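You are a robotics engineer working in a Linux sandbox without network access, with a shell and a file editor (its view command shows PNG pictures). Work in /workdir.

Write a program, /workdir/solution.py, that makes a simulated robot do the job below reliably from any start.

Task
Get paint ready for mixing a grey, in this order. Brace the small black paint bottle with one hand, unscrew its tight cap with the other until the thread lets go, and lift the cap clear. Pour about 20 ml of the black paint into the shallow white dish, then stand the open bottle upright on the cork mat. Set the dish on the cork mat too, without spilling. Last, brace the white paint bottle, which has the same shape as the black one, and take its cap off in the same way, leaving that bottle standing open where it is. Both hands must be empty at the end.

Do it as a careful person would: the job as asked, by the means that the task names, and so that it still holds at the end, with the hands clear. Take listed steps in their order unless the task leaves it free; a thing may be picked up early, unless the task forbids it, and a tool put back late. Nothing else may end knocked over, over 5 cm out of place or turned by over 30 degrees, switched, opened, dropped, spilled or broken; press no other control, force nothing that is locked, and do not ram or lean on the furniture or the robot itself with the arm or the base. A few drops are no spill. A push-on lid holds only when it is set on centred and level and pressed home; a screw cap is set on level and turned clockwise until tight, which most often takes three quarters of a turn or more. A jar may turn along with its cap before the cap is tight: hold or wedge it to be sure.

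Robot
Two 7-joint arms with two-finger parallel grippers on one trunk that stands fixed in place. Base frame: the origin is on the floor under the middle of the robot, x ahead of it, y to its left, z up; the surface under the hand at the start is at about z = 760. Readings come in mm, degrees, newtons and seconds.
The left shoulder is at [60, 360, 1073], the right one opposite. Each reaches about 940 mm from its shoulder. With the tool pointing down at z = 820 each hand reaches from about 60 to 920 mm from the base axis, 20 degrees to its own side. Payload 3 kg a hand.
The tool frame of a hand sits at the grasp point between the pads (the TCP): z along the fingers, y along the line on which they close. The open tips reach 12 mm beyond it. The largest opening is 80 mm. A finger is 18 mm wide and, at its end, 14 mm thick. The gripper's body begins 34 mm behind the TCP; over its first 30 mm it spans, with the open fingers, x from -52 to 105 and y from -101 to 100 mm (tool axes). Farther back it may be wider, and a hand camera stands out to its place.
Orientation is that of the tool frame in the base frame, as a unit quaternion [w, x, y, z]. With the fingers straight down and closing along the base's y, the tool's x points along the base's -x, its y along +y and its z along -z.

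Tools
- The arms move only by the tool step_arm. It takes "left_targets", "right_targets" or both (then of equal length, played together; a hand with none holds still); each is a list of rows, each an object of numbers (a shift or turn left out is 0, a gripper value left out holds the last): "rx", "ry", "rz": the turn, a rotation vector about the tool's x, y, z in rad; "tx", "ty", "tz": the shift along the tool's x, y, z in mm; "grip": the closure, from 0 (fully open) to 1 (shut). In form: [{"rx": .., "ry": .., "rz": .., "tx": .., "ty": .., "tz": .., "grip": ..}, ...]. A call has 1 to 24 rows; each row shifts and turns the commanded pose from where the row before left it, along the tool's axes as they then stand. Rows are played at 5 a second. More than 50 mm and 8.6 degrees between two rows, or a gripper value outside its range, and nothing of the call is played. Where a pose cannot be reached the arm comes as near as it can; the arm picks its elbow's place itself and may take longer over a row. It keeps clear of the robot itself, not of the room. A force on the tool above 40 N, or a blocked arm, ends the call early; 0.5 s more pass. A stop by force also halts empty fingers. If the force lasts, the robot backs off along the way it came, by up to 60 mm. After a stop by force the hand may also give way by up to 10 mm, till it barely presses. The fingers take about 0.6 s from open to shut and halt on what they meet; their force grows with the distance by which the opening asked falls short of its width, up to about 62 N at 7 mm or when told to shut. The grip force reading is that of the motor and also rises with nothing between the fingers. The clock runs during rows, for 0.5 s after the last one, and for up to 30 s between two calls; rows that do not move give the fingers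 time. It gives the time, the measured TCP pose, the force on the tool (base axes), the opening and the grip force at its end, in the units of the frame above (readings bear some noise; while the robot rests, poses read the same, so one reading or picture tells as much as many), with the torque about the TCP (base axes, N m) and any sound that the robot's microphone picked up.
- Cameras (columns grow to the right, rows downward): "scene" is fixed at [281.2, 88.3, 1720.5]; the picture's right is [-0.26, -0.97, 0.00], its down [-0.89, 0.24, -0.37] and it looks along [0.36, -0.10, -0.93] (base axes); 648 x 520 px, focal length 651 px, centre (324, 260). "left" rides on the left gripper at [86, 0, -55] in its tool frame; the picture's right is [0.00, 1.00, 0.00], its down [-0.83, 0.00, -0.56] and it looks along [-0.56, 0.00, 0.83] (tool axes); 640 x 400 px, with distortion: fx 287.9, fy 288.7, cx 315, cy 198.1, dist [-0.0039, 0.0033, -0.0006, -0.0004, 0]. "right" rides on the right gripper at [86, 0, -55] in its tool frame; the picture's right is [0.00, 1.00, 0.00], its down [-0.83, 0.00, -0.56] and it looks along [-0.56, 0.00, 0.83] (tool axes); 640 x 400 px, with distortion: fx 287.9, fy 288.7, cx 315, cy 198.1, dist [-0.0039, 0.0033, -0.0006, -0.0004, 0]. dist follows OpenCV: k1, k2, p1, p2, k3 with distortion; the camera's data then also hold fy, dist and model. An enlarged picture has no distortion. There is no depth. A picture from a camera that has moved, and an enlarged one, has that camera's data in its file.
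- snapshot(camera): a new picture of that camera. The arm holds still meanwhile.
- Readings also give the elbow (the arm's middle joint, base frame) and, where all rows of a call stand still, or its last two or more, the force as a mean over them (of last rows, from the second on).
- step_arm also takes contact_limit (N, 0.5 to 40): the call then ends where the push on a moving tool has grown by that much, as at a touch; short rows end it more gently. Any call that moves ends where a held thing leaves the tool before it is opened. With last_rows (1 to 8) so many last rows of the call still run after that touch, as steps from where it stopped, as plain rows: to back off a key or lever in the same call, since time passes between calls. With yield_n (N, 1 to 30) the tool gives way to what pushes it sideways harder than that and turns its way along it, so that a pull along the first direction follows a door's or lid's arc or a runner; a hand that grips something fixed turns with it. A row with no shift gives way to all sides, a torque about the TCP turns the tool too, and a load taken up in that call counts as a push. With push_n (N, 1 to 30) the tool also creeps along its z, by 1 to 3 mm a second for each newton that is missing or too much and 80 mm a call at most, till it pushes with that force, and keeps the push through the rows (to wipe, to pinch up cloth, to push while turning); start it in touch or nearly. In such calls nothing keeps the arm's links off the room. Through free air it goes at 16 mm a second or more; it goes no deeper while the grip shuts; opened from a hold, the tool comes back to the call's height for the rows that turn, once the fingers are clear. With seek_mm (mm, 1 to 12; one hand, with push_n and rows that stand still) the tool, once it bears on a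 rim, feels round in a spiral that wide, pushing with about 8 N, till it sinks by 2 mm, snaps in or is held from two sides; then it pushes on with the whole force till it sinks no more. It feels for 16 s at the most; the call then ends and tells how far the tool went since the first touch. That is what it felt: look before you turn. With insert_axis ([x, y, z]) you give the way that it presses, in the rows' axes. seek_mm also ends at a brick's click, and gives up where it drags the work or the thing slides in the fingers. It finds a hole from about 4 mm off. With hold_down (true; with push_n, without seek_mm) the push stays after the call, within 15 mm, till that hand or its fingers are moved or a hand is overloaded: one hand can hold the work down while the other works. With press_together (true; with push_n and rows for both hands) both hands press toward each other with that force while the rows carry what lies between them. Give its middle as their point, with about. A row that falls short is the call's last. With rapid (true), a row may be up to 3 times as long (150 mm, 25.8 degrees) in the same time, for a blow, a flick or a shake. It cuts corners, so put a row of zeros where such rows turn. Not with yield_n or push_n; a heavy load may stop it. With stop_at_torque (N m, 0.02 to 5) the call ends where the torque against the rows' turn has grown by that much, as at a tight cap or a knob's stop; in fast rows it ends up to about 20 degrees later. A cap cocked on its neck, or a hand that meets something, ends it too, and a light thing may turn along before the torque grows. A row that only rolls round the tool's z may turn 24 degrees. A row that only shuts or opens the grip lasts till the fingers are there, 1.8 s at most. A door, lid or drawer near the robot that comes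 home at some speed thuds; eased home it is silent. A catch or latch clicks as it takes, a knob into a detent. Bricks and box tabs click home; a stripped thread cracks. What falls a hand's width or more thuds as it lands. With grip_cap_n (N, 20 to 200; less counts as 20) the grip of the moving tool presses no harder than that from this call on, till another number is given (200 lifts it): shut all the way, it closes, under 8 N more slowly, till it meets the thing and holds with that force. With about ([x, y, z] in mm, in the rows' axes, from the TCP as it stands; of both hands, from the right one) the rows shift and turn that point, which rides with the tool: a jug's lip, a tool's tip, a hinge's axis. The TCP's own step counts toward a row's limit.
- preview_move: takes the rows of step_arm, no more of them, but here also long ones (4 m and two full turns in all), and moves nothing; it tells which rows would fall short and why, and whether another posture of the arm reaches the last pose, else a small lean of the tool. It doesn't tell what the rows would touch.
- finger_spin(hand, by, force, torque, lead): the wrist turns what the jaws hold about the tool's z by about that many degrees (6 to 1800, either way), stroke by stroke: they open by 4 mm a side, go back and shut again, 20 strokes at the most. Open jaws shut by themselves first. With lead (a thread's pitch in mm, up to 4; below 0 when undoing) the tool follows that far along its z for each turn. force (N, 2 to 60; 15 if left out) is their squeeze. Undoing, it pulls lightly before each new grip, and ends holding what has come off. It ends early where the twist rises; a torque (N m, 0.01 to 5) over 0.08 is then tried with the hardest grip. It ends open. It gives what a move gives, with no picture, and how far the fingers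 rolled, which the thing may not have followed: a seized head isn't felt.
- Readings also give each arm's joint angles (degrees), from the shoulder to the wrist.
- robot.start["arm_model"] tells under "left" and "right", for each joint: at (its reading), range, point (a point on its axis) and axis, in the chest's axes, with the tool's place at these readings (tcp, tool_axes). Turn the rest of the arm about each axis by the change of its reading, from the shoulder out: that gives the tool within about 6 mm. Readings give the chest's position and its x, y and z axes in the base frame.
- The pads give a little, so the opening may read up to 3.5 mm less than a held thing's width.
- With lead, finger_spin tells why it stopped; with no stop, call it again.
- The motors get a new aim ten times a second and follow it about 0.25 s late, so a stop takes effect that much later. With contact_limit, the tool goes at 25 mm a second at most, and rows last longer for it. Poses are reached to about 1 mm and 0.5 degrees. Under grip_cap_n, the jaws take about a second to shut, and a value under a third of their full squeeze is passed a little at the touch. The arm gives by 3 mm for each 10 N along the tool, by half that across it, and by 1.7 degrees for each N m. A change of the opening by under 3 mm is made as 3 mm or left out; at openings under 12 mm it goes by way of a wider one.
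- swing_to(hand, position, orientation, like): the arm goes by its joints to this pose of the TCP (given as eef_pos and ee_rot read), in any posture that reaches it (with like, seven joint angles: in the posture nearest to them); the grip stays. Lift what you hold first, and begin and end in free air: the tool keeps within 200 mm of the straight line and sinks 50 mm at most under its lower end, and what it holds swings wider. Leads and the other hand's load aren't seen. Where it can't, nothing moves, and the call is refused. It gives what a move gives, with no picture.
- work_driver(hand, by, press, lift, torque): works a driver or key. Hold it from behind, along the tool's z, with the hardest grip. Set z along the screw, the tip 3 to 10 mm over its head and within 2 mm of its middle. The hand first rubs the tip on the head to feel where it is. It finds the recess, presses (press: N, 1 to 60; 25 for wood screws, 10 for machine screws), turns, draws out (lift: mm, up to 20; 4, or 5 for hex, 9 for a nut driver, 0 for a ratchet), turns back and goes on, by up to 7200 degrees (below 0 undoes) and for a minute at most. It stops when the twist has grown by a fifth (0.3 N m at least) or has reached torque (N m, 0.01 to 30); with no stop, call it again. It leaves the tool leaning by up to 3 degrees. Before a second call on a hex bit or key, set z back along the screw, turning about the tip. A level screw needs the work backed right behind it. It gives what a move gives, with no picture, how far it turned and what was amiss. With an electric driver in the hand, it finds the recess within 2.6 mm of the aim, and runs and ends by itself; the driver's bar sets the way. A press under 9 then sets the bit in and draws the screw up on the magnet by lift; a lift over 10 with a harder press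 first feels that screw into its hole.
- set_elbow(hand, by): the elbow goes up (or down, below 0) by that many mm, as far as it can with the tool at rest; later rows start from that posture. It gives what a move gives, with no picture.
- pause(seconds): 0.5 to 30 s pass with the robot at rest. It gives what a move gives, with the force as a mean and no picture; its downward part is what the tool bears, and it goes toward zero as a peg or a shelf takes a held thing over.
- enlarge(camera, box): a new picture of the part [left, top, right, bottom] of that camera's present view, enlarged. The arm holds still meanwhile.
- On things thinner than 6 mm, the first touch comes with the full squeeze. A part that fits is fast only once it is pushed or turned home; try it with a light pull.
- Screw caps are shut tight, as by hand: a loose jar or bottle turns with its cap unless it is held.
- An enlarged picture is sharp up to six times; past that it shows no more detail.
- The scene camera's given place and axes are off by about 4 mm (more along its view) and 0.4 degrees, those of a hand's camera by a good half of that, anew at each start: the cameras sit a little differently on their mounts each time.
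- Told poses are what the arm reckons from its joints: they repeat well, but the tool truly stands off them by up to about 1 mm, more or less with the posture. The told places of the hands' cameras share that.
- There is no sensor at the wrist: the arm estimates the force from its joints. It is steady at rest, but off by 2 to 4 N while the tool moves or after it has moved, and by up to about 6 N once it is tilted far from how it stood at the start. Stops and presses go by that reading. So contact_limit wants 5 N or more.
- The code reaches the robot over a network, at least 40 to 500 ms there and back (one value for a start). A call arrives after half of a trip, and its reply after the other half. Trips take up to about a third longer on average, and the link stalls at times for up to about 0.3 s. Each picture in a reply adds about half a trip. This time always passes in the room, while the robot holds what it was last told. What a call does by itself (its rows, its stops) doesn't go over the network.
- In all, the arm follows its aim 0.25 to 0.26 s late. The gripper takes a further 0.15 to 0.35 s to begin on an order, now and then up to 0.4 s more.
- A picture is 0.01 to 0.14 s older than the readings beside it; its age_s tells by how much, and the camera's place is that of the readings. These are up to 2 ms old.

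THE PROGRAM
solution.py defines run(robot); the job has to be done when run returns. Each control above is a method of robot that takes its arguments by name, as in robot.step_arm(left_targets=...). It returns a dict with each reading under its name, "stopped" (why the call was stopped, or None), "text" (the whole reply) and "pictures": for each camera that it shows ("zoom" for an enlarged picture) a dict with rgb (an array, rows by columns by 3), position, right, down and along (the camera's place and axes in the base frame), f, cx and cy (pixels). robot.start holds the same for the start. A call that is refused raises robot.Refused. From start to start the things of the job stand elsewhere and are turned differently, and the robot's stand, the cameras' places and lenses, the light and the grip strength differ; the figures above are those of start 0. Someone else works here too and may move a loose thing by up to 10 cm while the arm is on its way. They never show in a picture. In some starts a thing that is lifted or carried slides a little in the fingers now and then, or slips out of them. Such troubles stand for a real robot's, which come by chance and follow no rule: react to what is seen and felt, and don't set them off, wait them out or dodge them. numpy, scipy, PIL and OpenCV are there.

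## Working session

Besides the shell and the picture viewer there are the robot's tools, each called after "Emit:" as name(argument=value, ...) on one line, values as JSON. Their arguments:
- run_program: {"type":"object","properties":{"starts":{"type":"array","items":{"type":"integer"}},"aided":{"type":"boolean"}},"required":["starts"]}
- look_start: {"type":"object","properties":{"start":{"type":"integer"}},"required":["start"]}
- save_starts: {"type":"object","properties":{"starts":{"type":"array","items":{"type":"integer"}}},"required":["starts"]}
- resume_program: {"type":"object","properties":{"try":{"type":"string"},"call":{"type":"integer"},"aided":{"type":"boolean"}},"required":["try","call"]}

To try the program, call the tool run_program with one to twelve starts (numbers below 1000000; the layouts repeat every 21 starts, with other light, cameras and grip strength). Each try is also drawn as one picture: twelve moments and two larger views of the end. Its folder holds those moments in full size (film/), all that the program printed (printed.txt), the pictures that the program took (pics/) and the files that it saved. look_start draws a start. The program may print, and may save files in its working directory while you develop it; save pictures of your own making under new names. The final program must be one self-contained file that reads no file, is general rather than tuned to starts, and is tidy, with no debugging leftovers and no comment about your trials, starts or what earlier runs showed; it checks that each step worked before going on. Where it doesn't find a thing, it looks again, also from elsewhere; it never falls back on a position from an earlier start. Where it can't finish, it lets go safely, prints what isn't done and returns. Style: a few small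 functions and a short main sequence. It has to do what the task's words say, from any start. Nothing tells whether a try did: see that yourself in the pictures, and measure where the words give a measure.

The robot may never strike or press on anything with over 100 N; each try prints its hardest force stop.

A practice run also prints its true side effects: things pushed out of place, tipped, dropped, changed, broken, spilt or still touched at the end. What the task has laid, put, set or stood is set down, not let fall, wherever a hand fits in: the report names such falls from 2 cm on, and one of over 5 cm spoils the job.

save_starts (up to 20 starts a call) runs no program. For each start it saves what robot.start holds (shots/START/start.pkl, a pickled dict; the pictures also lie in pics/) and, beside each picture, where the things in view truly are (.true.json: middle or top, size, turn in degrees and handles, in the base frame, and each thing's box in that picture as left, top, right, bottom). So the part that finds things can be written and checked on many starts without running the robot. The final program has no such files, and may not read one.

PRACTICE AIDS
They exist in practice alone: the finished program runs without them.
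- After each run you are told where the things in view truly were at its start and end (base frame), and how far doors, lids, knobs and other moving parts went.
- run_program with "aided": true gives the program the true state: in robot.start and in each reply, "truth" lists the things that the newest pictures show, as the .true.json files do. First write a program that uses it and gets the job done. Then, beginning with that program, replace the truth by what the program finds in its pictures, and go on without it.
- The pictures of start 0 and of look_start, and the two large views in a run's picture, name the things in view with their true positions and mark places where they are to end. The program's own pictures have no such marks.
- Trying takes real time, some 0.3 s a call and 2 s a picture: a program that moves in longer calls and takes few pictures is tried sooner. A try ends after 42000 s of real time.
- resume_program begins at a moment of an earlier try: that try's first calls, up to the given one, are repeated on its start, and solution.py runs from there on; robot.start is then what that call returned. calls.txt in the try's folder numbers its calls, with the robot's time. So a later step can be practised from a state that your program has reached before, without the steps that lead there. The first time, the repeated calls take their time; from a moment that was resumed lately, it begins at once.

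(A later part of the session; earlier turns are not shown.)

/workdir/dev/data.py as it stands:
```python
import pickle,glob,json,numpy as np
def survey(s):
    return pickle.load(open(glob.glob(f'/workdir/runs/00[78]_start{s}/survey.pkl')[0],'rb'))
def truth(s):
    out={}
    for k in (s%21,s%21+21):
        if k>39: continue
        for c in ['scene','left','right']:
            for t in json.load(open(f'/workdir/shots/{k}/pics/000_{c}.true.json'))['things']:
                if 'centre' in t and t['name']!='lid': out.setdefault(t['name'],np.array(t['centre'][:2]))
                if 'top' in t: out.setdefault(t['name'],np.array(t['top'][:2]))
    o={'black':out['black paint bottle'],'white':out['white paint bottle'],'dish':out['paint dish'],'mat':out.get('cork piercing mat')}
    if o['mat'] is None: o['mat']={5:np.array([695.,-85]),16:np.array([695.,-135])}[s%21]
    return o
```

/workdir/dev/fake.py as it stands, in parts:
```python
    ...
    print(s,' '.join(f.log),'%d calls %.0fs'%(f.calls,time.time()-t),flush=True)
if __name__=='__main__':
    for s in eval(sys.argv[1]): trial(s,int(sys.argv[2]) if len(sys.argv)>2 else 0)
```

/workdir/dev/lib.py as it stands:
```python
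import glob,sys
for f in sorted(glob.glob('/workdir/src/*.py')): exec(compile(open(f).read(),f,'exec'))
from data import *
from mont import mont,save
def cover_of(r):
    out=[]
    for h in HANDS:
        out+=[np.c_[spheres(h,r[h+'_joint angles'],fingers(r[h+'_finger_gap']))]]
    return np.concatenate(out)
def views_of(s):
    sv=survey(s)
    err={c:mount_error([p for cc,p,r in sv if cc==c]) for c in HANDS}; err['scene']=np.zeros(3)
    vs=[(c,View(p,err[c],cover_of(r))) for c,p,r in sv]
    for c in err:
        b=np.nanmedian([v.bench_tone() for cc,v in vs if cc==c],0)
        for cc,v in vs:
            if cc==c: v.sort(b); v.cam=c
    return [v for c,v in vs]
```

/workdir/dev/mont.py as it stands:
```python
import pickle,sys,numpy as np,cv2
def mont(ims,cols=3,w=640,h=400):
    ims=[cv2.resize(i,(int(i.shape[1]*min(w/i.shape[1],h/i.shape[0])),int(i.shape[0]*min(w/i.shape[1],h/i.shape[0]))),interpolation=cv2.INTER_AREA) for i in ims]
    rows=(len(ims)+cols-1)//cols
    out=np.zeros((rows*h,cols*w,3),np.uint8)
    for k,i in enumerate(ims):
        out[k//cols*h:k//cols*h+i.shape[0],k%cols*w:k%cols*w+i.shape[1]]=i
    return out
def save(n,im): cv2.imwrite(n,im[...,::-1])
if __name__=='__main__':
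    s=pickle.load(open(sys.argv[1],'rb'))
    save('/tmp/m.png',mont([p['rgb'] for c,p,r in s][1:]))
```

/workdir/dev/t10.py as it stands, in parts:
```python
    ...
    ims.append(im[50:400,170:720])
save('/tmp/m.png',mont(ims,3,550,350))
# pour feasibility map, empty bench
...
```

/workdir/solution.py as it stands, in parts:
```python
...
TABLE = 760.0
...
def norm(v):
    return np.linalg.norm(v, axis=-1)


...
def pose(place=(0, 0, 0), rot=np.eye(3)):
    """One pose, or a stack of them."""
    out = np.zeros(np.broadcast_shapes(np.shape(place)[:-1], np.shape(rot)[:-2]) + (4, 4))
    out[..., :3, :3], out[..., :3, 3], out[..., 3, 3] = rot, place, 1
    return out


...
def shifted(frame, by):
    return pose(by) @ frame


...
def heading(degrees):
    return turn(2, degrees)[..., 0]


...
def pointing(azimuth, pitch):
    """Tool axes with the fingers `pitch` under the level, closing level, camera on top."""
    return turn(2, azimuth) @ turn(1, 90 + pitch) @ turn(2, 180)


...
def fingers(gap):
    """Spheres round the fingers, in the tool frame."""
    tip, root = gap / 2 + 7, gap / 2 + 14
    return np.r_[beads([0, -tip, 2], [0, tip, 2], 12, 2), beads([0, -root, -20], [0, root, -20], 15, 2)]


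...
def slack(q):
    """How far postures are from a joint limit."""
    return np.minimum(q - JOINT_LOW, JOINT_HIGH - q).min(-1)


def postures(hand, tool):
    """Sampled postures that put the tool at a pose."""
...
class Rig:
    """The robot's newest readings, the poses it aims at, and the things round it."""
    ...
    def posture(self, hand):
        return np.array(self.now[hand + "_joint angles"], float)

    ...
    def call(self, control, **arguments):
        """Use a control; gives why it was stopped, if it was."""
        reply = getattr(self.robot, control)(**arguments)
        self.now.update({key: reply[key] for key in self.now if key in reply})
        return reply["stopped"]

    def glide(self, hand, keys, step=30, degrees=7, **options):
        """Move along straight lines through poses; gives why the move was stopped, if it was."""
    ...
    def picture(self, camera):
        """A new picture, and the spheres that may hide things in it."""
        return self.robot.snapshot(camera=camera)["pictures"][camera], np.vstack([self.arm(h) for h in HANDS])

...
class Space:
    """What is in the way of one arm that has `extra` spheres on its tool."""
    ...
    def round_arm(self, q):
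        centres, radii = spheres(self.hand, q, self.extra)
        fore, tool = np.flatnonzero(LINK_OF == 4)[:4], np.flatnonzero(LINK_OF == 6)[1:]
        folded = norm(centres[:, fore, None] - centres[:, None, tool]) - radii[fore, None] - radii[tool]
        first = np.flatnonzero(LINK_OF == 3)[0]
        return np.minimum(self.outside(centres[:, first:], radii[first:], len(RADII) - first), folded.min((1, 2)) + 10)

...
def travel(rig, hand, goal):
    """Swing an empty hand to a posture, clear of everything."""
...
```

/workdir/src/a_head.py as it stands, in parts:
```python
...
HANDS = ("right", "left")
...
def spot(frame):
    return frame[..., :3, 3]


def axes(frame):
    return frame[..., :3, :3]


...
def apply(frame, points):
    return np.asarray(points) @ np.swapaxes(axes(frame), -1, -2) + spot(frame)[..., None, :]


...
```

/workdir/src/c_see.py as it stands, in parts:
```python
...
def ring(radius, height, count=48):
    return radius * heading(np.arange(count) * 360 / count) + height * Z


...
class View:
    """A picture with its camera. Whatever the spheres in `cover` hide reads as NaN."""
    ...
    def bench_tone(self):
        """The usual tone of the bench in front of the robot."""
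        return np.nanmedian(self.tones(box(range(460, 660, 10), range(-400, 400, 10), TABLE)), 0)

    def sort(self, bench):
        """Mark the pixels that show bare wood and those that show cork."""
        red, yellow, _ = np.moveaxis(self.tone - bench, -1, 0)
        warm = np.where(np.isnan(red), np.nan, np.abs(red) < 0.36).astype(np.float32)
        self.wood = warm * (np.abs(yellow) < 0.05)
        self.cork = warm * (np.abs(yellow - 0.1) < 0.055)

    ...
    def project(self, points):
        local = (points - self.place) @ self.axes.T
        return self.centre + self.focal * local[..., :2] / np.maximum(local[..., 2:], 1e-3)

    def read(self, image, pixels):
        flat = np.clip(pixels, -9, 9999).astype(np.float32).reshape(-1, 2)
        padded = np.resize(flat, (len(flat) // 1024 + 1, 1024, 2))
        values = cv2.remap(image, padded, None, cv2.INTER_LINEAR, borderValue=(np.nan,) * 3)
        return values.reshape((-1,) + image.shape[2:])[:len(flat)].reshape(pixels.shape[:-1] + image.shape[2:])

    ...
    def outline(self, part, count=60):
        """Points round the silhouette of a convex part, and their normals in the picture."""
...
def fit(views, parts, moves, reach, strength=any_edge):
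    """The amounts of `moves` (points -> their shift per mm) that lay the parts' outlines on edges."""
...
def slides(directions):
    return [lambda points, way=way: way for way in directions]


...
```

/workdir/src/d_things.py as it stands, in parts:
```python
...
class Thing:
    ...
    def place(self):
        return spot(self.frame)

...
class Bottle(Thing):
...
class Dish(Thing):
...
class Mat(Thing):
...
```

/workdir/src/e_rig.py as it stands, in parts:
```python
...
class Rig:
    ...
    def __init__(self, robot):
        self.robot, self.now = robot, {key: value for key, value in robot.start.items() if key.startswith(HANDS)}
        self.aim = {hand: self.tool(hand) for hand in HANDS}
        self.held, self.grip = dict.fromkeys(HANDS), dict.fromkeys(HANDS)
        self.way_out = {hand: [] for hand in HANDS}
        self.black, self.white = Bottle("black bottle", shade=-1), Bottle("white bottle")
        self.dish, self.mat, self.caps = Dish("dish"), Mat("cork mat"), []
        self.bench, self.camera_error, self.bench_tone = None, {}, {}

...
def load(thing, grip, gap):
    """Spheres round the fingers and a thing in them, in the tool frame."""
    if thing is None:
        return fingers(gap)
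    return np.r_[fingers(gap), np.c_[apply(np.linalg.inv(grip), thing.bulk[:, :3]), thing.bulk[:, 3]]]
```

View /workdir/runs/009_start16/film.png

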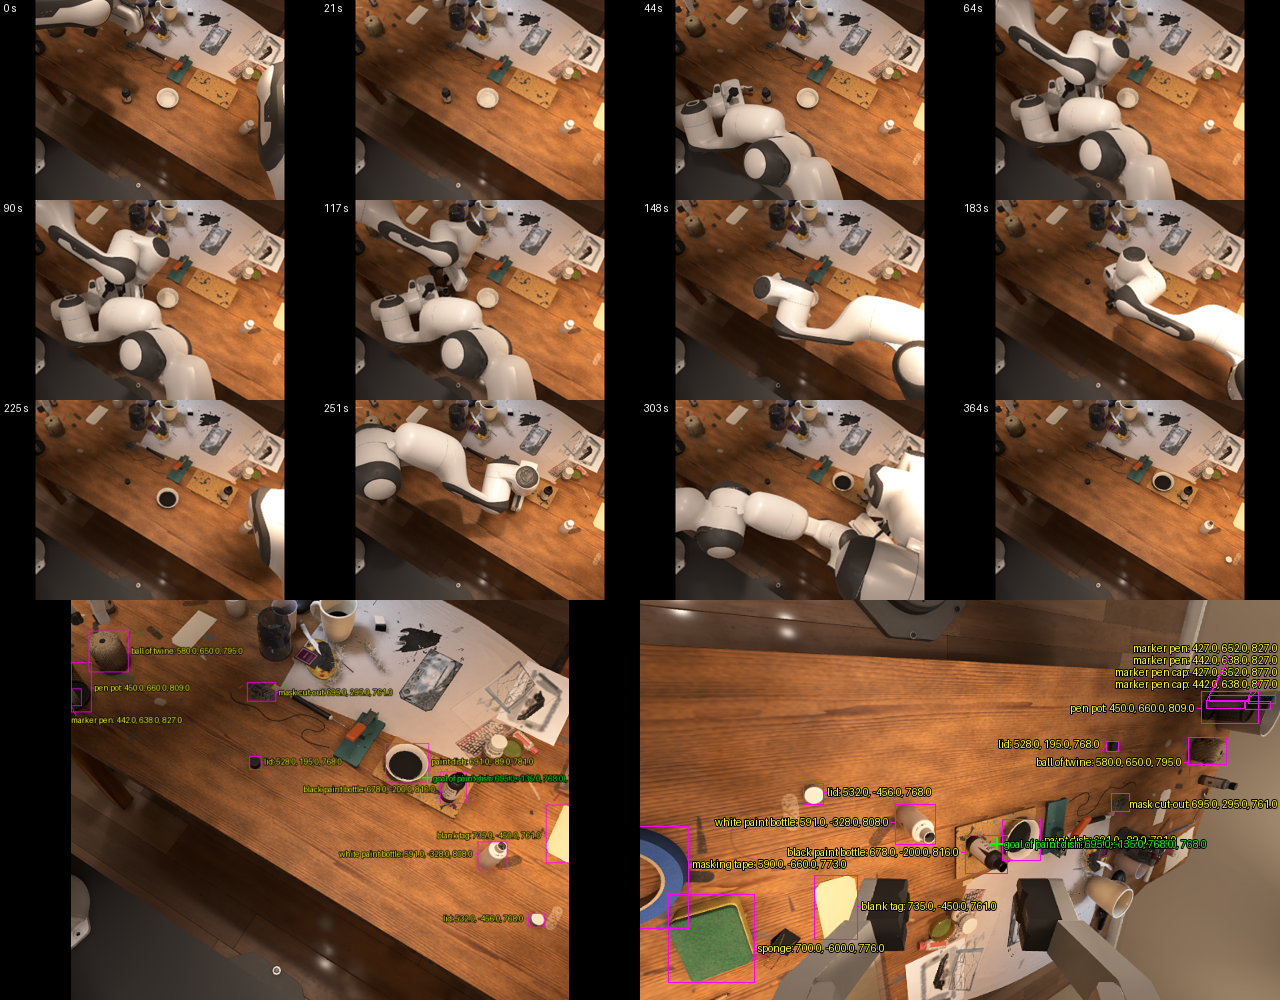

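```bash
cd /workdir/runs/009_start16; ls; cut -c1-210 log.txt | grep -v "swing_to" | head -150
```

```text
calls.txt
film
film.png
log.txt
pics
printed.txt
shots.pkl
solution.py
tops.pkl
[0 0s] RECOVER Lost 
[3 5s]    step_arm r 3  0.0 [471.0, -433.7, 1116.2] F [-0.6, 1.5, -1.5] gap 79.9 q [-2.0, -11.0, -17.0, 123.0, 19.0, 91.0, -26.0]  
[10 16s]    step_arm l 3  0.0 [470.6, 433.4, 1115.7] F [-0.3, 0.1, -0.3] gap 79.9 q [-1.0, -11.0, -19.0, 123.0, 19.0, 91.0, -26.0]  
[17 24s] survey {'bl': [456.4, 144.5, 760.0], 'wh': [589.5, -326.8, 760.0], 'di': [546.1, 2.6, 760.0], 'co': [694.0, -134.6, 760.0]} cpu 3.2
[17 24s] plan_uncapping black bottle ('right pitch 8 cost 1238 [[456.0, 144.0, 760.0, -40.0]]', 'left pitch 60 cost 1226 [[456.0, 144.0, 844.0, 130.0], [456.0, 144.0, 844.0, -170.0], [456.0, 144.0, 874.0, -170.
[18 33s]    step_arm r 3  0.0 [470.4, -433.8, 1115.9] F [-0.3, 1.7, -1.5] gap 79.9 q [-3.0, -11.0, -17.0, 123.0, 19.0, 91.0, -26.0]  
[23 38s] look  black bottle {'bl': [457.6, 143.7, 760.0], 'wh': [589.5, -326.8, 760.0], 'di': [546.1, 2.6, 760.0], 'co': [694.0, -134.6, 760.0]} cpu 0.1
[24 43s]    step_arm r 8   [411.9, 182.2, 813.2] F [-0.2, -0.1, 2.7] gap 79.9 q [44.0, 81.0, 53.0, 71.0, -113.0, 129.0, -39.0]  
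[27 43s] look  black bottle {'bl': [457.1, 144.5, 760.0], 'wh': [589.5, -326.8, 760.0], 'di': [546.1, 2.6, 760.0], 'co': [694.0, -134.6, 760.0]} cpu 0.1
[28 46s]    step_arm r 5   [457.3, 144.6, 812.7] F [-0.3, 0.8, 0.9] gap 79.9 q [37.0, 77.0, 51.0, 79.0, -113.0, 126.0, -38.0]  
[31 46s] look  black bottle {'bl': [457.5, 144.4, 760.0], 'wh': [589.5, -326.8, 760.0], 'di': [546.1, 2.6, 760.0], 'co': [694.0, -134.6, 760.0]} cpu 0.1
[32 49s]    step_arm r 1   [457.5, 144.4, 812.7] F [0.3, 1.0, 0.9] gap 79.9 q [37.0, 77.0, 51.0, 79.0, -113.0, 126.0, -38.0]  
[33 51s]    step_arm r 3  1.0 [457.5, 144.4, 812.7] F [0.4, 1.2, 0.9] gap 33.5 q [37.0, 77.0, 51.0, 79.0, -113.0, 126.0, -38.0]  
[33 51s] take black bottle   cpu 0.4
[34 53s]    step_arm l 3  0.525 [470.6, 433.7, 1115.9] F [0.0, -1.1, 1.3] gap 38.5 q [-2.0, -11.0, -17.0, 123.0, 19.0, 91.0, -26.0]  
[37 60s]    step_arm l 6   [471.9, 126.5, 897.4] F [-0.6, 1.3, -2.0] gap 38.5 q [-34.0, 54.0, 77.0, 116.0, -50.0, 94.0, 19.0]  
[38 62s]    step_arm l 5   [457.6, 144.4, 858.0] F [0.8, -1.1, -0.4] gap 38.5 q [-36.0, 56.0, 74.0, 120.0, -54.0, 90.0, 21.0]  
[39 64s]    step_arm l 3  1.0 [457.4, 144.1, 858.2] F [-0.2, -1.5, -0.2] gap 22.5 q [-36.0, 56.0, 74.0, 120.0, -54.0, 90.0, 21.0]  
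[40 66s]    step_arm l 8   [457.5, 144.2, 858.5] F [-2.1, -3.1, -0.5] gap 22.5 q [-49.0, 56.0, 74.0, 126.0, -37.0, 70.0, 62.0]  
[41 68s]    step_arm l 3  0.525 [457.4, 144.3, 858.5] F [-1.2, -1.6, -0.2] gap 37.4 q [-49.0, 56.0, 74.0, 126.0, -37.0, 70.0, 62.0]  
[42 70s]    step_arm l 8   [457.7, 143.9, 859.2] F [-1.4, -0.7, -1.0] gap 37.4 q [-36.0, 57.0, 75.0, 120.0, -54.0, 90.0, 21.0]  
[43 72s]    step_arm l 3  1.0 [457.5, 143.8, 859.1] F [-1.9, -1.5, -0.7] gap 22.3 q [-36.0, 57.0, 75.0, 120.0, -54.0, 90.0, 21.0]  
[44 75s]    step_arm l 8   [457.9, 143.7, 859.6] F [-1.2, -0.2, -0.3] gap 22.3 q [-49.0, 56.0, 74.0, 126.0, -37.0, 70.0, 62.0]  
[45 76s]    step_arm l 3  0.525 [458.0, 143.7, 859.6] F [0.5, -0.7, -1.2] gap 38.3 q [-49.0, 56.0, 74.0, 126.0, -37.0, 70.0, 62.0]  
[46 79s]    step_arm l 8   [458.3, 144.1, 858.8] F [-1.6, -0.8, -0.5] gap 38.3 q [-36.0, 56.0, 75.0, 120.0, -54.0, 90.0, 20.0]  
[47 81s]    step_arm l 3  1.0 [458.0, 143.8, 858.9] F [-1.7, -0.8, -0.6] gap 22.5 q [-36.0, 56.0, 75.0, 120.0, -54.0, 90.0, 20.0]  
[48 83s]    step_arm l 8   [457.8, 143.8, 859.6] F [-3.2, -1.7, 1.2] gap 22.3 q [-49.0, 56.0, 74.0, 126.0, -37.0, 70.0, 62.0]  
[49 85s]    step_arm l 3  0.525 [458.8, 144.2, 859.8] F [-0.4, -0.8, 0.0] gap 38.3 q [-49.0, 56.0, 74.0, 126.0, -37.0, 70.0, 62.0]  
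[50 88s]    step_arm l 8   [458.9, 144.3, 860.5] F [-1.5, 0.8, -2.4] gap 38.3 q [-36.0, 56.0, 75.0, 120.0, -54.0, 90.0, 20.0]  
[51 90s]    step_arm l 3  1.0 [458.1, 143.5, 860.6] F [-3.9, -0.8, -2.6] gap 22.5 q [-36.0, 56.0, 75.0, 120.0, -54.0, 90.0, 20.0]  
[52 92s]    step_arm l 8   [458.4, 143.3, 860.9] F [-3.9, -0.9, -0.3] gap 22.5 q [-49.0, 57.0, 74.0, 126.0, -38.0, 71.0, 63.0]  
[53 94s]    step_arm l 3  0.525 [459.2, 144.1, 860.7] F [-1.8, -0.6, -0.7] gap 37.4 q [-49.0, 57.0, 74.0, 125.0, -38.0, 71.0, 63.0]  
[54 96s]    step_arm l 8   [459.0, 144.1, 860.9] F [0.8, -0.4, -0.7] gap 37.4 q [-36.0, 57.0, 75.0, 120.0, -54.0, 90.0, 21.0]  
[55 98s]    step_arm l 3  1.0 [458.6, 142.9, 861.0] F [-1.7, -2.3, 0.0] gap 22.3 q [-36.0, 57.0, 75.0, 120.0, -54.0, 90.0, 21.0]  
[56 100s]    step_arm l 8   [458.7, 143.9, 861.1] F [-3.2, 0.5, -0.4] gap 22.3 q [-49.0, 57.0, 74.0, 126.0, -38.0, 71.0, 63.0]  
[57 102s]    step_arm l 3  0.525 [458.7, 143.8, 861.1] F [-1.8, 0.3, -1.3] gap 38.3 q [-49.0, 57.0, 74.0, 126.0, -38.0, 71.0, 63.0]  
[58 104s]    step_arm l 8   [458.8, 143.8, 861.1] F [-1.0, -0.9, -1.3] gap 38.3 q [-37.0, 57.0, 76.0, 120.0, -55.0, 91.0, 21.0]  
[59 106s]    step_arm l 3  1.0 [458.5, 143.6, 861.1] F [-2.7, -2.3, 0.2] gap 22.3 q [-37.0, 57.0, 76.0, 120.0, -54.0, 91.0, 21.0]  
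[60 109s]    step_arm l 8   [458.6, 143.6, 860.8] F [-3.6, -1.1, 0.7] gap 22.3 q [-49.0, 57.0, 74.0, 126.0, -38.0, 71.0, 63.0]  
[61 112s]    step_arm l 10 {'contact_limit': 9}  [458.6, 143.6, 876.3] F [0.0, -0.8, -1.7] gap 22.3 q [-51.0, 57.0, 77.0, 126.0, -37.0, 72.0, 63.0]  
[62 114s]    step_arm l 6   [527.1, 85.9, 897.4] F [-1.4, -0.5, 0.3] gap 22.3 q [-27.0, 60.0, 72.0, 99.0, -42.0, 93.0, 40.0]  
[62 114s] unscrew cap    cpu 0.1
[62 114s] plan cap to_side (78, 'left pitch 60 cost 506 [[526.0, 87.0, 884.0, 160.0], [526.0, 87.0, 884.0, 160.0], [527.0, 141.0, 831.0, 158.0], [527.0, 195.0, 778.0, 149.0], [527.0, 195.0, 760.0, 149.0]]') cpu
[62 114s] take cap   cpu 0.0
[63 117s]    step_arm l 10   [527.6, 194.6, 792.3] F [-0.7, -1.4, -1.6] gap 22.3 q [-36.0, 63.0, 64.0, 110.0, -55.0, 86.0, 26.0]  
[64 120s]    step_arm l 13 {'contact_limit': 6}  [528.0, 194.5, 774.7] F [-0.1, -0.7, -0.1] gap 22.3 q [-36.0, 65.0, 63.0, 109.0, -57.0, 85.0, 26.0] stopped in row 11 (left hand): the force on the tool changed 
[64 120s] lower   cpu 0.0
[65 122s]    step_arm l 3  0.525 [528.1, 194.4, 774.8] F [0.2, -1.0, -0.2] gap 38.3 q [-36.0, 65.0, 63.0, 109.0, -57.0, 85.0, 26.0]  
[65 122s] let_go   cpu 0.0
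[66 124s]    step_arm l 8   [547.5, 182.9, 903.9] F [-1.4, 0.3, 0.7] gap 38.3 q [-38.0, 57.0, 73.0, 105.0, -47.0, 96.0, 24.0]  
[68 129s] plan black bottle to_pour (44, 'right pitch 8 cost 1405 [[458.0, 144.0, 760.0, -40.0], [458.0, 144.0, 778.0, -40.0], [460.0, 87.0, 778.0, -19.0], [463.0, 30.0, 778.0, -18.0], [463.0, 30.0, 778.0, -18.
[68 129s] take black bottle   cpu 0.0
[69 134s]    step_arm r 10   [463.3, 29.7, 830.9] F [0.2, 0.1, 1.8] gap 33.1 q [13.0, 56.0, 52.0, 124.0, -122.0, 113.0, -30.0]  
[72 134s] look {'bl': [457.5, 144.4, 760.0], 'wh': [589.5, -326.8, 760.0], 'di': [546.1, 2.6, 760.0], 'co': [694.0, -134.6, 760.0]} cpu 0.1
[73 138s]    step_arm r 10   [499.3, 22.1, 827.4] F [0.1, -0.3, 0.9] gap 33.1 q [-12.0, 60.0, 68.0, 122.0, -107.0, 84.0, -46.0]  
[76 138s] look  dish {'bl': [457.5, 144.4, 760.0], 'wh': [589.5, -326.8, 760.0], 'di': [548.7, 1.3, 760.0], 'co': [694.0, -134.6, 760.0]} cpu 0.1
[77 138s] gauge  0.00 ml tilt 40.0 cpu 0.0
[78 141s]    step_arm r 1   [501.9, 20.9, 825.9] F [-0.4, 0.3, 2.2] gap 33.1 q [-14.0, 60.0, 69.0, 121.0, -106.0, 82.0, -48.0]  
[79 141s] gauge  0.00 ml tilt 43.0 cpu 0.1
[80 143s]    step_arm r 1   [501.8, 21.6, 825.0] F [-0.7, 0.0, 0.3] gap 33.1 q [-15.0, 61.0, 70.0, 120.0, -104.0, 80.0, -50.0]  
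[81 143s] gauge  0.00 ml tilt 46.0 cpu 0.1
[82 145s]    step_arm r 1   [501.4, 22.4, 823.5] F [-1.4, 1.0, 1.2] gap 33.1 q [-16.0, 62.0, 70.0, 120.0, -102.0, 79.0, -51.0]  
[83 145s] gauge  0.00 ml tilt 49.0 cpu 0.0
[84 146s]    step_arm r 1   [501.4, 22.6, 821.6] F [0.1, -0.5, 0.0] gap 33.1 q [-17.0, 64.0, 71.0, 119.0, -101.0, 79.0, -52.0]  
[85 146s] gauge  0.00 ml tilt 52.0 cpu 0.0
[86 148s]    step_arm r 1   [501.4, 23.1, 820.6] F [0.3, -1.0, 1.6] gap 33.1 q [-18.0, 65.0, 72.0, 119.0, -99.0, 78.0, -54.0]  
[87 148s] gauge  0.00 ml tilt 55.0 cpu 0.1
[88 150s]    step_arm r 1   [501.3, 22.8, 819.3] F [-1.0, -0.4, 0.9] gap 33.1 q [-19.0, 66.0, 72.0, 118.0, -97.0, 76.0, -55.0]  
[89 150s] gauge  0.00 ml tilt 58.0 cpu 0.0
[90 151s]    step_arm r 1   [502.2, 22.7, 818.5] F [-0.4, -0.3, -0.9] gap 33.1 q [-20.0, 67.0, 73.0, 118.0, -96.0, 75.0, -57.0]  
[91 151s] gauge  0.00 ml tilt 61.0 cpu 0.0
[92 153s]    step_arm r 1   [501.0, 23.2, 817.9] F [-1.3, 1.3, 0.6] gap 33.1 q [-21.0, 68.0, 73.0, 117.0, -94.0, 74.0, -59.0]  
[93 153s] gauge  0.00 ml tilt 64.0 cpu 0.1
[94 154s]    step_arm r 1   [501.0, 23.0, 817.0] F [-1.3, -0.2, 0.7] gap 33.1 q [-22.0, 70.0, 74.0, 117.0, -92.0, 74.0, -60.0]  
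[95 154s] gauge  0.00 ml tilt 67.0 cpu 0.0
[96 156s]    step_arm r 1   [499.9, 23.6, 817.2] F [-0.4, 0.3, 0.3] gap 33.1 q [-23.0, 71.0, 74.0, 116.0, -90.0, 73.0, -62.0]  
[97 156s] gauge  0.00 ml tilt 70.0 cpu 0.1
[98 158s]    step_arm r 1   [500.1, 24.0, 817.0] F [-1.2, 1.1, 0.6] gap 33.1 q [-24.0, 72.0, 75.0, 115.0, -88.0, 73.0, -64.0]  
[99 158s] gauge  0.00 ml tilt 73.0 cpu 0.0
[100 159s]    step_arm r 1   [499.8, 24.0, 816.0] F [-0.6, 0.6, 0.5] gap 33.1 q [-24.0, 73.0, 75.0, 115.0, -86.0, 72.0, -66.0]  
[101 159s] gauge  0.00 ml tilt 76.0 cpu 0.1
[102 161s]    step_arm r 1   [500.5, 24.1, 816.6] F [-0.5, -0.7, 0.4] gap 33.1 q [-25.0, 74.0, 76.0, 114.0, -84.0, 72.0, -68.0]  
[103 161s] gauge  0.07 ml tilt 79.0 cpu 0.0
[104 162s]    step_arm r 1   [500.7, 23.6, 817.1] F [-0.7, 1.4, 0.0] gap 33.1 q [-26.0, 76.0, 76.0, 113.0, -82.0, 72.0, -70.0]  
[105 162s] gauge  0.51 ml tilt 82.0 cpu 0.1
[107 164s] gauge  0.52 ml tilt 82.0 cpu 0.1
[108 166s]    step_arm r 1   [501.1, 23.2, 816.8] F [-0.8, 1.3, -0.3] gap 33.1 q [-26.0, 76.0, 76.0, 113.0, -81.0, 72.0, -71.0]  
[109 166s] gauge  0.72 ml tilt 83.5 cpu 0.1
[110 168s]    step_arm r 1   [501.1, 23.3, 816.9] F [-1.7, 1.0, 0.6] gap 33.1 q [-26.0, 77.0, 76.0, 112.0, -80.0, 72.0, -72.0]  
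[111 168s] gauge  0.46 ml tilt 85.0 cpu 0.0
[112 169s]    step_arm r 1   [501.4, 22.9, 817.4] F [-0.5, 0.9, 0.0] gap 33.1 q [-27.0, 78.0, 77.0, 112.0, -79.0, 72.0, -73.0]  
[113 169s] gauge  0.22 ml tilt 86.5 cpu 0.0
[114 171s]    step_arm r 1   [502.8, 22.8, 817.6] F [0.1, 0.4, 0.8] gap 33.1 q [-27.0, 79.0, 78.0, 111.0, -77.0, 72.0, -75.0]  
[115 171s] gauge  0.46 ml tilt 89.5 cpu 0.1
[116 172s]    step_arm r 1   [503.1, 22.3, 818.5] F [-1.3, 0.2, 0.5] gap 33.1 q [-28.0, 80.0, 78.0, 110.0, -76.0, 73.0, -76.0]  
[117 172s] gauge  2.91 ml tilt 91.0 cpu 0.0
[119 174s] gauge  4.67 ml tilt 91.0 cpu 0.1
[121 176s] gauge  4.70 ml tilt 91.0 cpu 0.1
[122 178s]    step_arm r 1   [503.1, 22.5, 819.3] F [-0.8, 0.4, 0.1] gap 33.1 q [-28.0, 81.0, 78.0, 110.0, -74.0, 73.0, -77.0]  
[123 178s] gauge  5.25 ml tilt 92.5 cpu 0.1
[125 180s] gauge  6.05 ml tilt 92.5 cpu 0.0
[127 182s] gauge  6.02 ml tilt 92.5 cpu 0.0
[128 183s]    step_arm r 1   [503.3, 22.0, 820.1] F [-0.9, 1.3, -0.6] gap 33.1 q [-28.0, 81.0, 78.0, 110.0, -73.0, 73.0, -78.0]  
[129 183s] gauge  6.48 ml tilt 94.0 cpu 0.1
[131 185s] gauge  7.65 ml tilt 94.0 cpu 0.0
[133 187s] gauge  7.84 ml tilt 94.0 cpu 0.0
[134 188s]    step_arm r 1   [504.3, 21.3, 822.0] F [-1.2, 0.6, -0.7] gap 33.1 q [-28.0, 82.0, 78.0, 109.0, -72.0, 74.0, -79.0]  
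[135 188s] gauge  8.21 ml tilt 95.5 cpu 0.1
[137 190s] gauge  9.92 ml tilt 95.5 cpu 0.1
[139 192s] gauge  9.54 ml tilt 95.5 cpu 0.1
[140 194s]    step_arm r 1   [504.5, 21.3, 822.9] F [-0.7, 1.2, -0.8] gap 33.1 q [-28.0, 82.0, 79.0, 108.0, -71.0, 74.0, -80.0]  
[141 194s] gauge  7.27 ml tilt 97.0 cpu 0.1
[142 196s]    step_arm r 1   [505.6, 21.3, 823.9] F [-0.5, 0.3, -0.6] gap 33.1 q [-29.0, 83.0, 79.0, 108.0, -70.0, 74.0, -81.0]  
[143 196s] gauge  13.01 ml tilt 98.5 cpu 0.1
[144 198s]    step_arm r 4   [500.5, 23.7, 816.7] F [-0.3, 0.5, 0.4] gap 33.1 q [-25.0, 74.0, 76.0, 114.0, -84.0, 72.0, -68.0]  
[146 200s] gauge  21.47 ml tilt 78.5 cpu 0.0
[147 206s]    step_arm r 19   [465.5, 27.9, 831.1] F [0.6, -0.7, 1.4] gap 33.1 q [13.0, 56.0, 52.0, 124.0, -122.0, 112.0, -30.0]  
[147 206s] plan black bottle to_mat (57, 'right pitch 8 cost 855 [[466.0, 29.0, 778.0, -18.0], [466.0, 29.0, 778.0, -18.0], [475.0, -77.0, 778.0, -30.0], [679.0, -199.0, 778.0, -29.0], [679.0, -199.0, 768.0, -2
[147 206s] take black bottle   cpu 0.0
[148 211s]    step_arm r 20   [677.7, -200.5, 832.0] F [-1.4, -1.0, 2.8] gap 33.1 q [-11.0, 49.0, 40.0, 120.0, -136.0, 90.0, -33.0]  
[151 211s] look {'bl': [457.5, 144.4, 760.0], 'wh': [589.5, -326.8, 760.0], 'di': [548.7, 1.3, 760.0], 'co': [694.0, -134.6, 760.0]} cpu 0.2
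[152 215s]    step_arm r 9 {'contact_limit': 6}  [678.4, -200.0, 820.5] F [-1.0, -0.1, 3.6] gap 33.1 q [-10.0, 51.0, 39.0, 119.0, -136.0, 91.0, -32.0] stopped in row 9 (right hand): the force on the tool change
[152 215s] lower   cpu 0.0
[153 218s]    step_arm r 3  0.0 [678.5, -199.9, 820.5] F [-0.8, 0.2, 3.3] gap 79.9 q [-10.0, 51.0, 39.0, 119.0, -136.0, 91.0, -32.0]  
[153 218s] let_go   cpu 0.0
[154 220s]    step_arm r 9   [625.6, -171.0, 940.1] F [-1.8, -1.6, 1.9] gap 79.9 q [-16.0, 32.0, 52.0, 131.0, -122.0, 88.0, -36.0]  
[157 227s] plan dish to_mat (75, 'left pitch 69 cost 807 [[549.0, 1.0, 760.0, 10.0], [549.0, 1.0, 778.0, 10.0], [566.0, -71.0, 778.0, 11.0], [692.0, -89.0, 778.0, 14.0], [692.0, -89.0, 768.0, 14.0]]') cpu 1.8
[158 230s]    step_arm l 3  0.7875 [470.7, 433.3, 1116.2] F [1.7, -0.7, -0.9] gap 17.5 q [-4.0, -11.0, -16.0, 123.0, 19.0, 91.0, -26.0]  
[162 233s] look  dish {'bl': [678.4, -200.0, 768.0], 'wh': [589.5, -326.8, 760.0], 'di': [545.9, 0.8, 760.0], 'co': [694.0, -134.6, 760.0]} cpu 0.1
[163 236s]    step_arm l 6   [486.7, -10.2, 825.9] F [0.5, -0.2, 0.1] gap 17.5 q [26.0, 26.0, 14.0, 127.0, -59.0, 26.0, 12.0]  
[166 236s] look  dish {'bl': [678.4, -200.0, 768.0], 'wh': [589.5, -326.8, 760.0], 'di': [545.6, 1.3, 760.0], 'co': [694.0, -134.6, 760.0]} cpu 0.1
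[167 240s]    step_arm l 4   [501.9, -6.5, 784.0] F [0.6, 0.1, -1.3] gap 17.5 q [28.0, 32.0, 11.0, 122.0, -65.0, 23.0, 16.0]  
[170 240s] look  dish {'bl': [678.4, -200.0, 768.0], 'wh': [589.5, -326.8, 760.0], 'di': [546.7, 0.0, 760.0], 'co': [694.0, -134.6, 760.0]} cpu 0.1
[171 242s]    step_arm l 1   [503.2, -7.9, 784.2] F [1.1, 0.5, -1.0] gap 17.5 q [28.0, 33.0, 11.0, 122.0, -64.0, 23.0, 16.0]  
[172 244s]    step_arm l 3  1.0 [504.1, -8.0, 786.4] F [1.0, 2.4, 3.1] gap 2.9 q [28.0, 32.0, 10.0, 122.0, -65.0, 23.0, 17.0]  
[172 244s] take dish   cpu 0.4
[173 250s]    step_arm l 24   [649.2, -99.5, 801.8] F [1.9, -0.4, -2.4] gap 2.7 q [27.0, 53.0, 16.0, 84.0, -47.0, 40.0, -5.0]  
[176 250s] look {'bl': [678.4, -200.0, 768.0], 'wh': [589.5, -326.8, 760.0], 'di': [546.7, 0.0, 760.0], 'co': [694.0, -134.6, 760.0]} cpu 0.1
[177 253s]    step_arm l 9 {'contact_limit': 6}  [649.8, -100.6, 795.9] F [2.6, -0.2, -0.3] gap 2.7 q [28.0, 53.0, 15.0, 83.0, -48.0, 40.0, -4.0] stopped in row 6 (left hand): the force on the tool changed by a
[178 255s]    step_arm l 6 {'contact_limit': 6}  [649.3, -100.3, 795.8] F [1.2, -1.0, -0.7] gap 2.7 q [28.0, 53.0, 15.0, 83.0, -48.0, 40.0, -4.0] stopped in row 4 (left hand): the force on the tool changed by a
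[178 255s] lower   cpu 0.0
[179 257s]    step_arm l 3  0.7875 [649.4, -100.4, 795.9] F [1.5, -0.4, -1.0] gap 16.7 q [28.0, 54.0, 16.0, 83.0, -47.0, 41.0, -5.0]  
[179 257s] let_go   cpu 0.0
[180 259s]    step_arm l 8   [635.5, -103.1, 928.4] F [1.0, -0.1, 0.0] gap 16.7 q [25.0, 39.0, 20.0, 88.0, -41.0, 49.0, -10.0]  
[183 265s] plan_uncapping white bottle ('left pitch 8 cost 1109 [[590.0, -327.0, 760.0, -20.0]]', 'right pitch 60 cost 847 [[590.0, -327.0, 844.0, 115.0], [590.0, -327.0, 844.0, -155.0], [590.0, -327.0, 874.0, 
[184 268s]    step_arm l 3  0.0 [470.6, 433.2, 1116.6] F [1.2, 0.6, -0.2] gap 79.7 q [-5.0, -10.0, -15.0, 123.0, 20.0, 92.0, -26.0]  
[190 276s] look  white bottle {'bl': [678.4, -200.0, 768.0], 'wh': [587.8, -329.2, 760.0], 'di': [691.9, -89.7, 768.0], 'co': [694.0, -134.6, 760.0]} cpu 0.1
[191 280s]    step_arm l 8   [531.6, -308.8, 812.6] F [1.5, 0.6, -1.0] gap 79.7 q [52.0, 63.0, 12.0, 77.0, -133.0, 58.0, -38.0]  
[194 280s] look  white bottle {'bl': [678.4, -200.0, 768.0], 'wh': [588.1, -329.4, 760.0], 'di': [691.9, -89.7, 768.0], 'co': [694.0, -134.6, 760.0]} cpu 0.1
[195 284s]    step_arm l 5   [588.5, -329.6, 813.3] F [2.7, -0.7, -1.6] gap 79.7 q [51.0, 73.0, 12.0, 58.0, -132.0, 50.0, -44.0]  
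```

```bash
cd /workdir/dev; cat > sh.py <<'E'
from lib import *
import pickle,warnings,glob
warnings.simplefilter('ignore')
def shots(run):
    d=glob.glob('/workdir/runs/'+run)[0]
    out={}
    for s in pickle.load(open(d+'/shots.pkl','rb')):
        s['picture']['rgb']=cv2.imdecode(s['jpg'],1); out[s['n']]=s
    return out
def vw(s):
    v=View(s['picture'],s['err'].get(s['camera'],np.zeros(3)),s['cover']); v.sort(s['tone'].get(s['camera'],v.bench_tone())); return v
THINGS={'black bottle':Bottle('b',-1),'white bottle':Bottle('w'),'dish':Dish('d'),'cork mat':Mat('m')}
def draw(s,marks=True,label=''):
    im=s['picture']['rgb'].copy()
    if marks:
        v=vw(s)
        for n,f in s['frames'].items():
            for h in HANDS:
                if s['held'][h]==n: f=s['aim'][h]@np.linalg.inv(s['grip'][h])
            if f is None: continue
            for part in THINGS[n].parts:
                P=apply(f,part)
                if ((P-v.place)@v.axes[2]).min()>20:
                    for x,y in v.project(v.outline(P)[0]): cv2.circle(im,(int(round(x)),int(round(y))),1,(0,255,0),-1)
    cv2.putText(im,'%d %s %s'%(s['n'],s['camera'][0],label),(5,20),0,.7,(0,255,255),2)
    return im
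if __name__=='__main__':
    S=shots(sys.argv[1]); ns=[n for n in eval(sys.argv[2]) if n in S]
    if len(sys.argv)>3: ns=[n for n in ns if S[n]['camera'][0] in sys.argv[3]]
    c=2 if len(ns)<5 else 3 if len(ns)<10 else 4
    save('/tmp/m.png',mont([draw(S[n],len(sys.argv)<5) for n in ns],c,*((640,400) if c==2 else (480,300) if c==3 else (400,250))))
E
python sh.py 009* "[103,105,115,117,119,125,131,135,137,139,141,143,146]" r n
```

```text
(no output)
```

View /tmp/m.png

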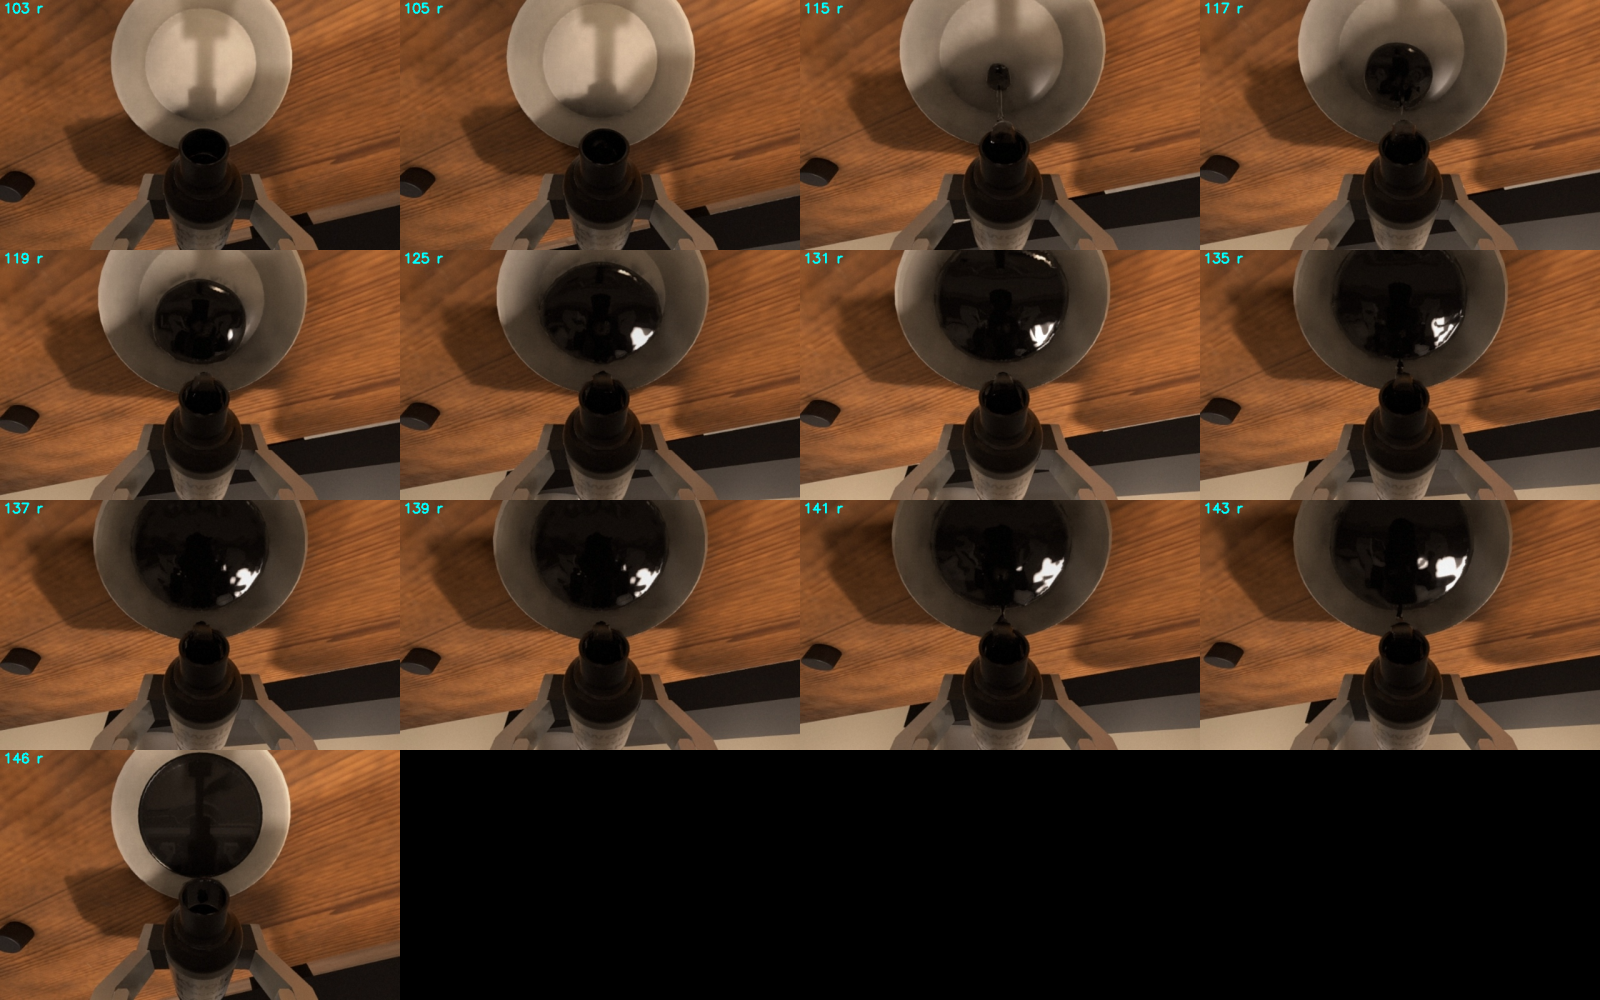

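```bash
cd /workdir/dev; cat > t2.py <<'E'
from sh import *
S=shots(sys.argv[1]); ims=[]
for n in eval(sys.argv[2]):
    s=S[n]; v=vw(s); place=spot(s['frames']['dish'])
    for reach in (4,1): place=place+fit([v],[place+Dish.rim],slides(np.eye(3)),reach)
    d=np.arange(-6,22,.1)
    wall=np.stack([ring(33.5+(.5*k if k>0 else k),5.7+max(k,0),360) for k in d])
    im=np.nan_to_num(v.read(v.rgb,v.project(place+wall)))
    im=(255*(im/255)**.6).astype(np.uint8)[::-1]; im=cv2.resize(im,(520,280))
    for k in (0,5,10): im[279-int((k+6)*10),::6]=(0,255,0)
    cv2.putText(im,'%d %s'%(n,place.round(1)),(5,20),0,.6,(0,255,255),2); ims.append(im)
save('/tmp/m.png',mont(ims,3,524,284))
E
python t2.py 009* "[105,119,125,131,135,137,139,141,143,146]"
```

```text
(no output)
```

View /tmp/m.png

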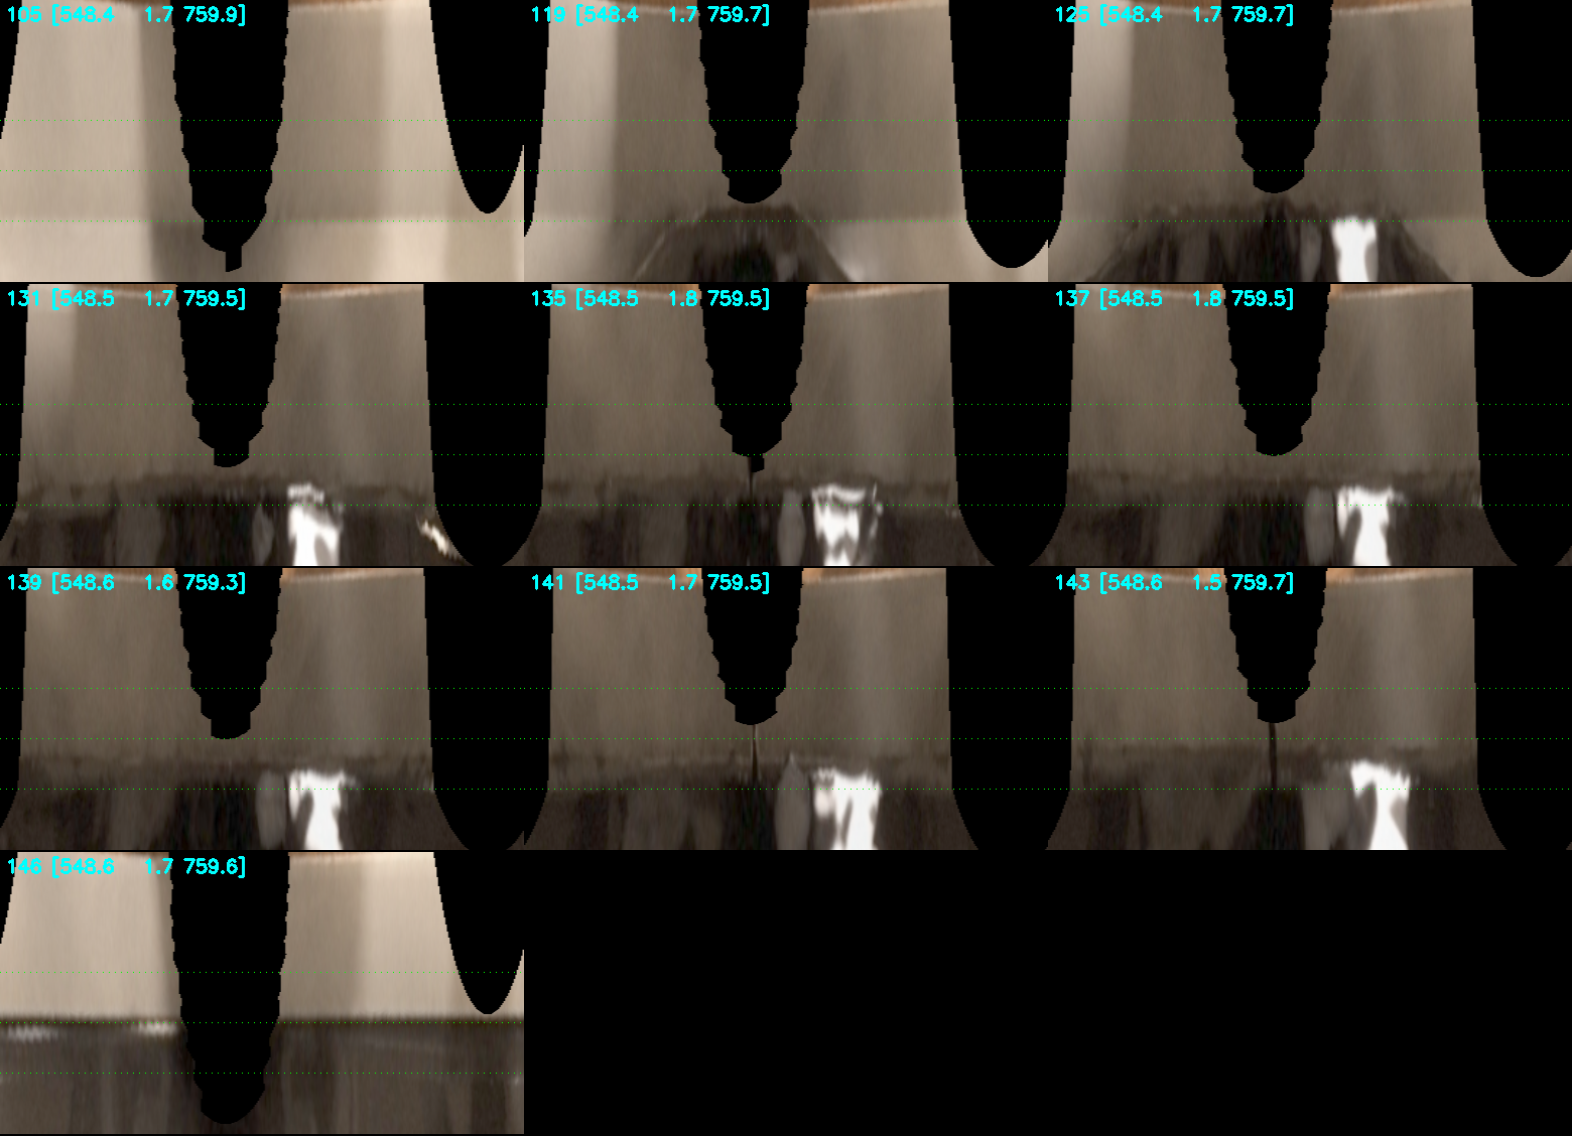

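```bash
cd /workdir; sed -n 153,159p runs/009_start16/calls.txt | cut -c1-150; cat src/*.py > solution.py; cat >> solution.py <<'E'

import pickle
def run(robot):
    rig = Rig(robot); out = []
    dish = np.array([547, 1.5, TABLE])
    rig.dish.frame = pose(dish)
    for az, back, h, pitch in ((-40, 110, 45, 4), (-40, 70, 45, 12), (-40, 30, 55, 45)):
        tool = pose(dish - back * heading(az) + h * Z, pointing(az, pitch))
        if not out:
            o = postures("left", shifted(tool, 100 * Z)); sp = Space(rig, "left", fingers(80))
            o = o[sp.round_arm(o) > 20]; o = o[slack(o) > 25]
            travel(rig, "left", o[norm(o - rig.posture("left")).argmin()])
        print(rig.glide("left", [tool]))
        rig.call("pause", seconds=2)
        p = rig.picture("left")[0]; v = View(p)
        px = v.project(dish + Dish.rim); lo, hi = px.min(0) - 5, px.max(0) + 5
        z = robot.enlarge(camera="left", box=[int(lo[0]), int(max(lo[1], 0)), int(hi[0]), int(hi[1])])["pictures"]["zoom"]
        c = v.project(dish + 40 * heading(az) + 15 * Z)
        z2 = robot.enlarge(camera="left", box=[int(c[0] - 54), int(c[1] - 34), int(c[0] + 54), int(c[1] + 34)])["pictures"]["zoom"]
        out.append((p, z, z2))
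    pickle.dump(out, open("z.pkl", "wb"))
E
```

```text
153 217.5 s step_arm
154 220.2 s step_arm
155 222.3 s swing_to
156 224.5 s swing_to
157 226.7 s swing_to
158 230.3 s step_arm
159 232.8 s swing_to
```

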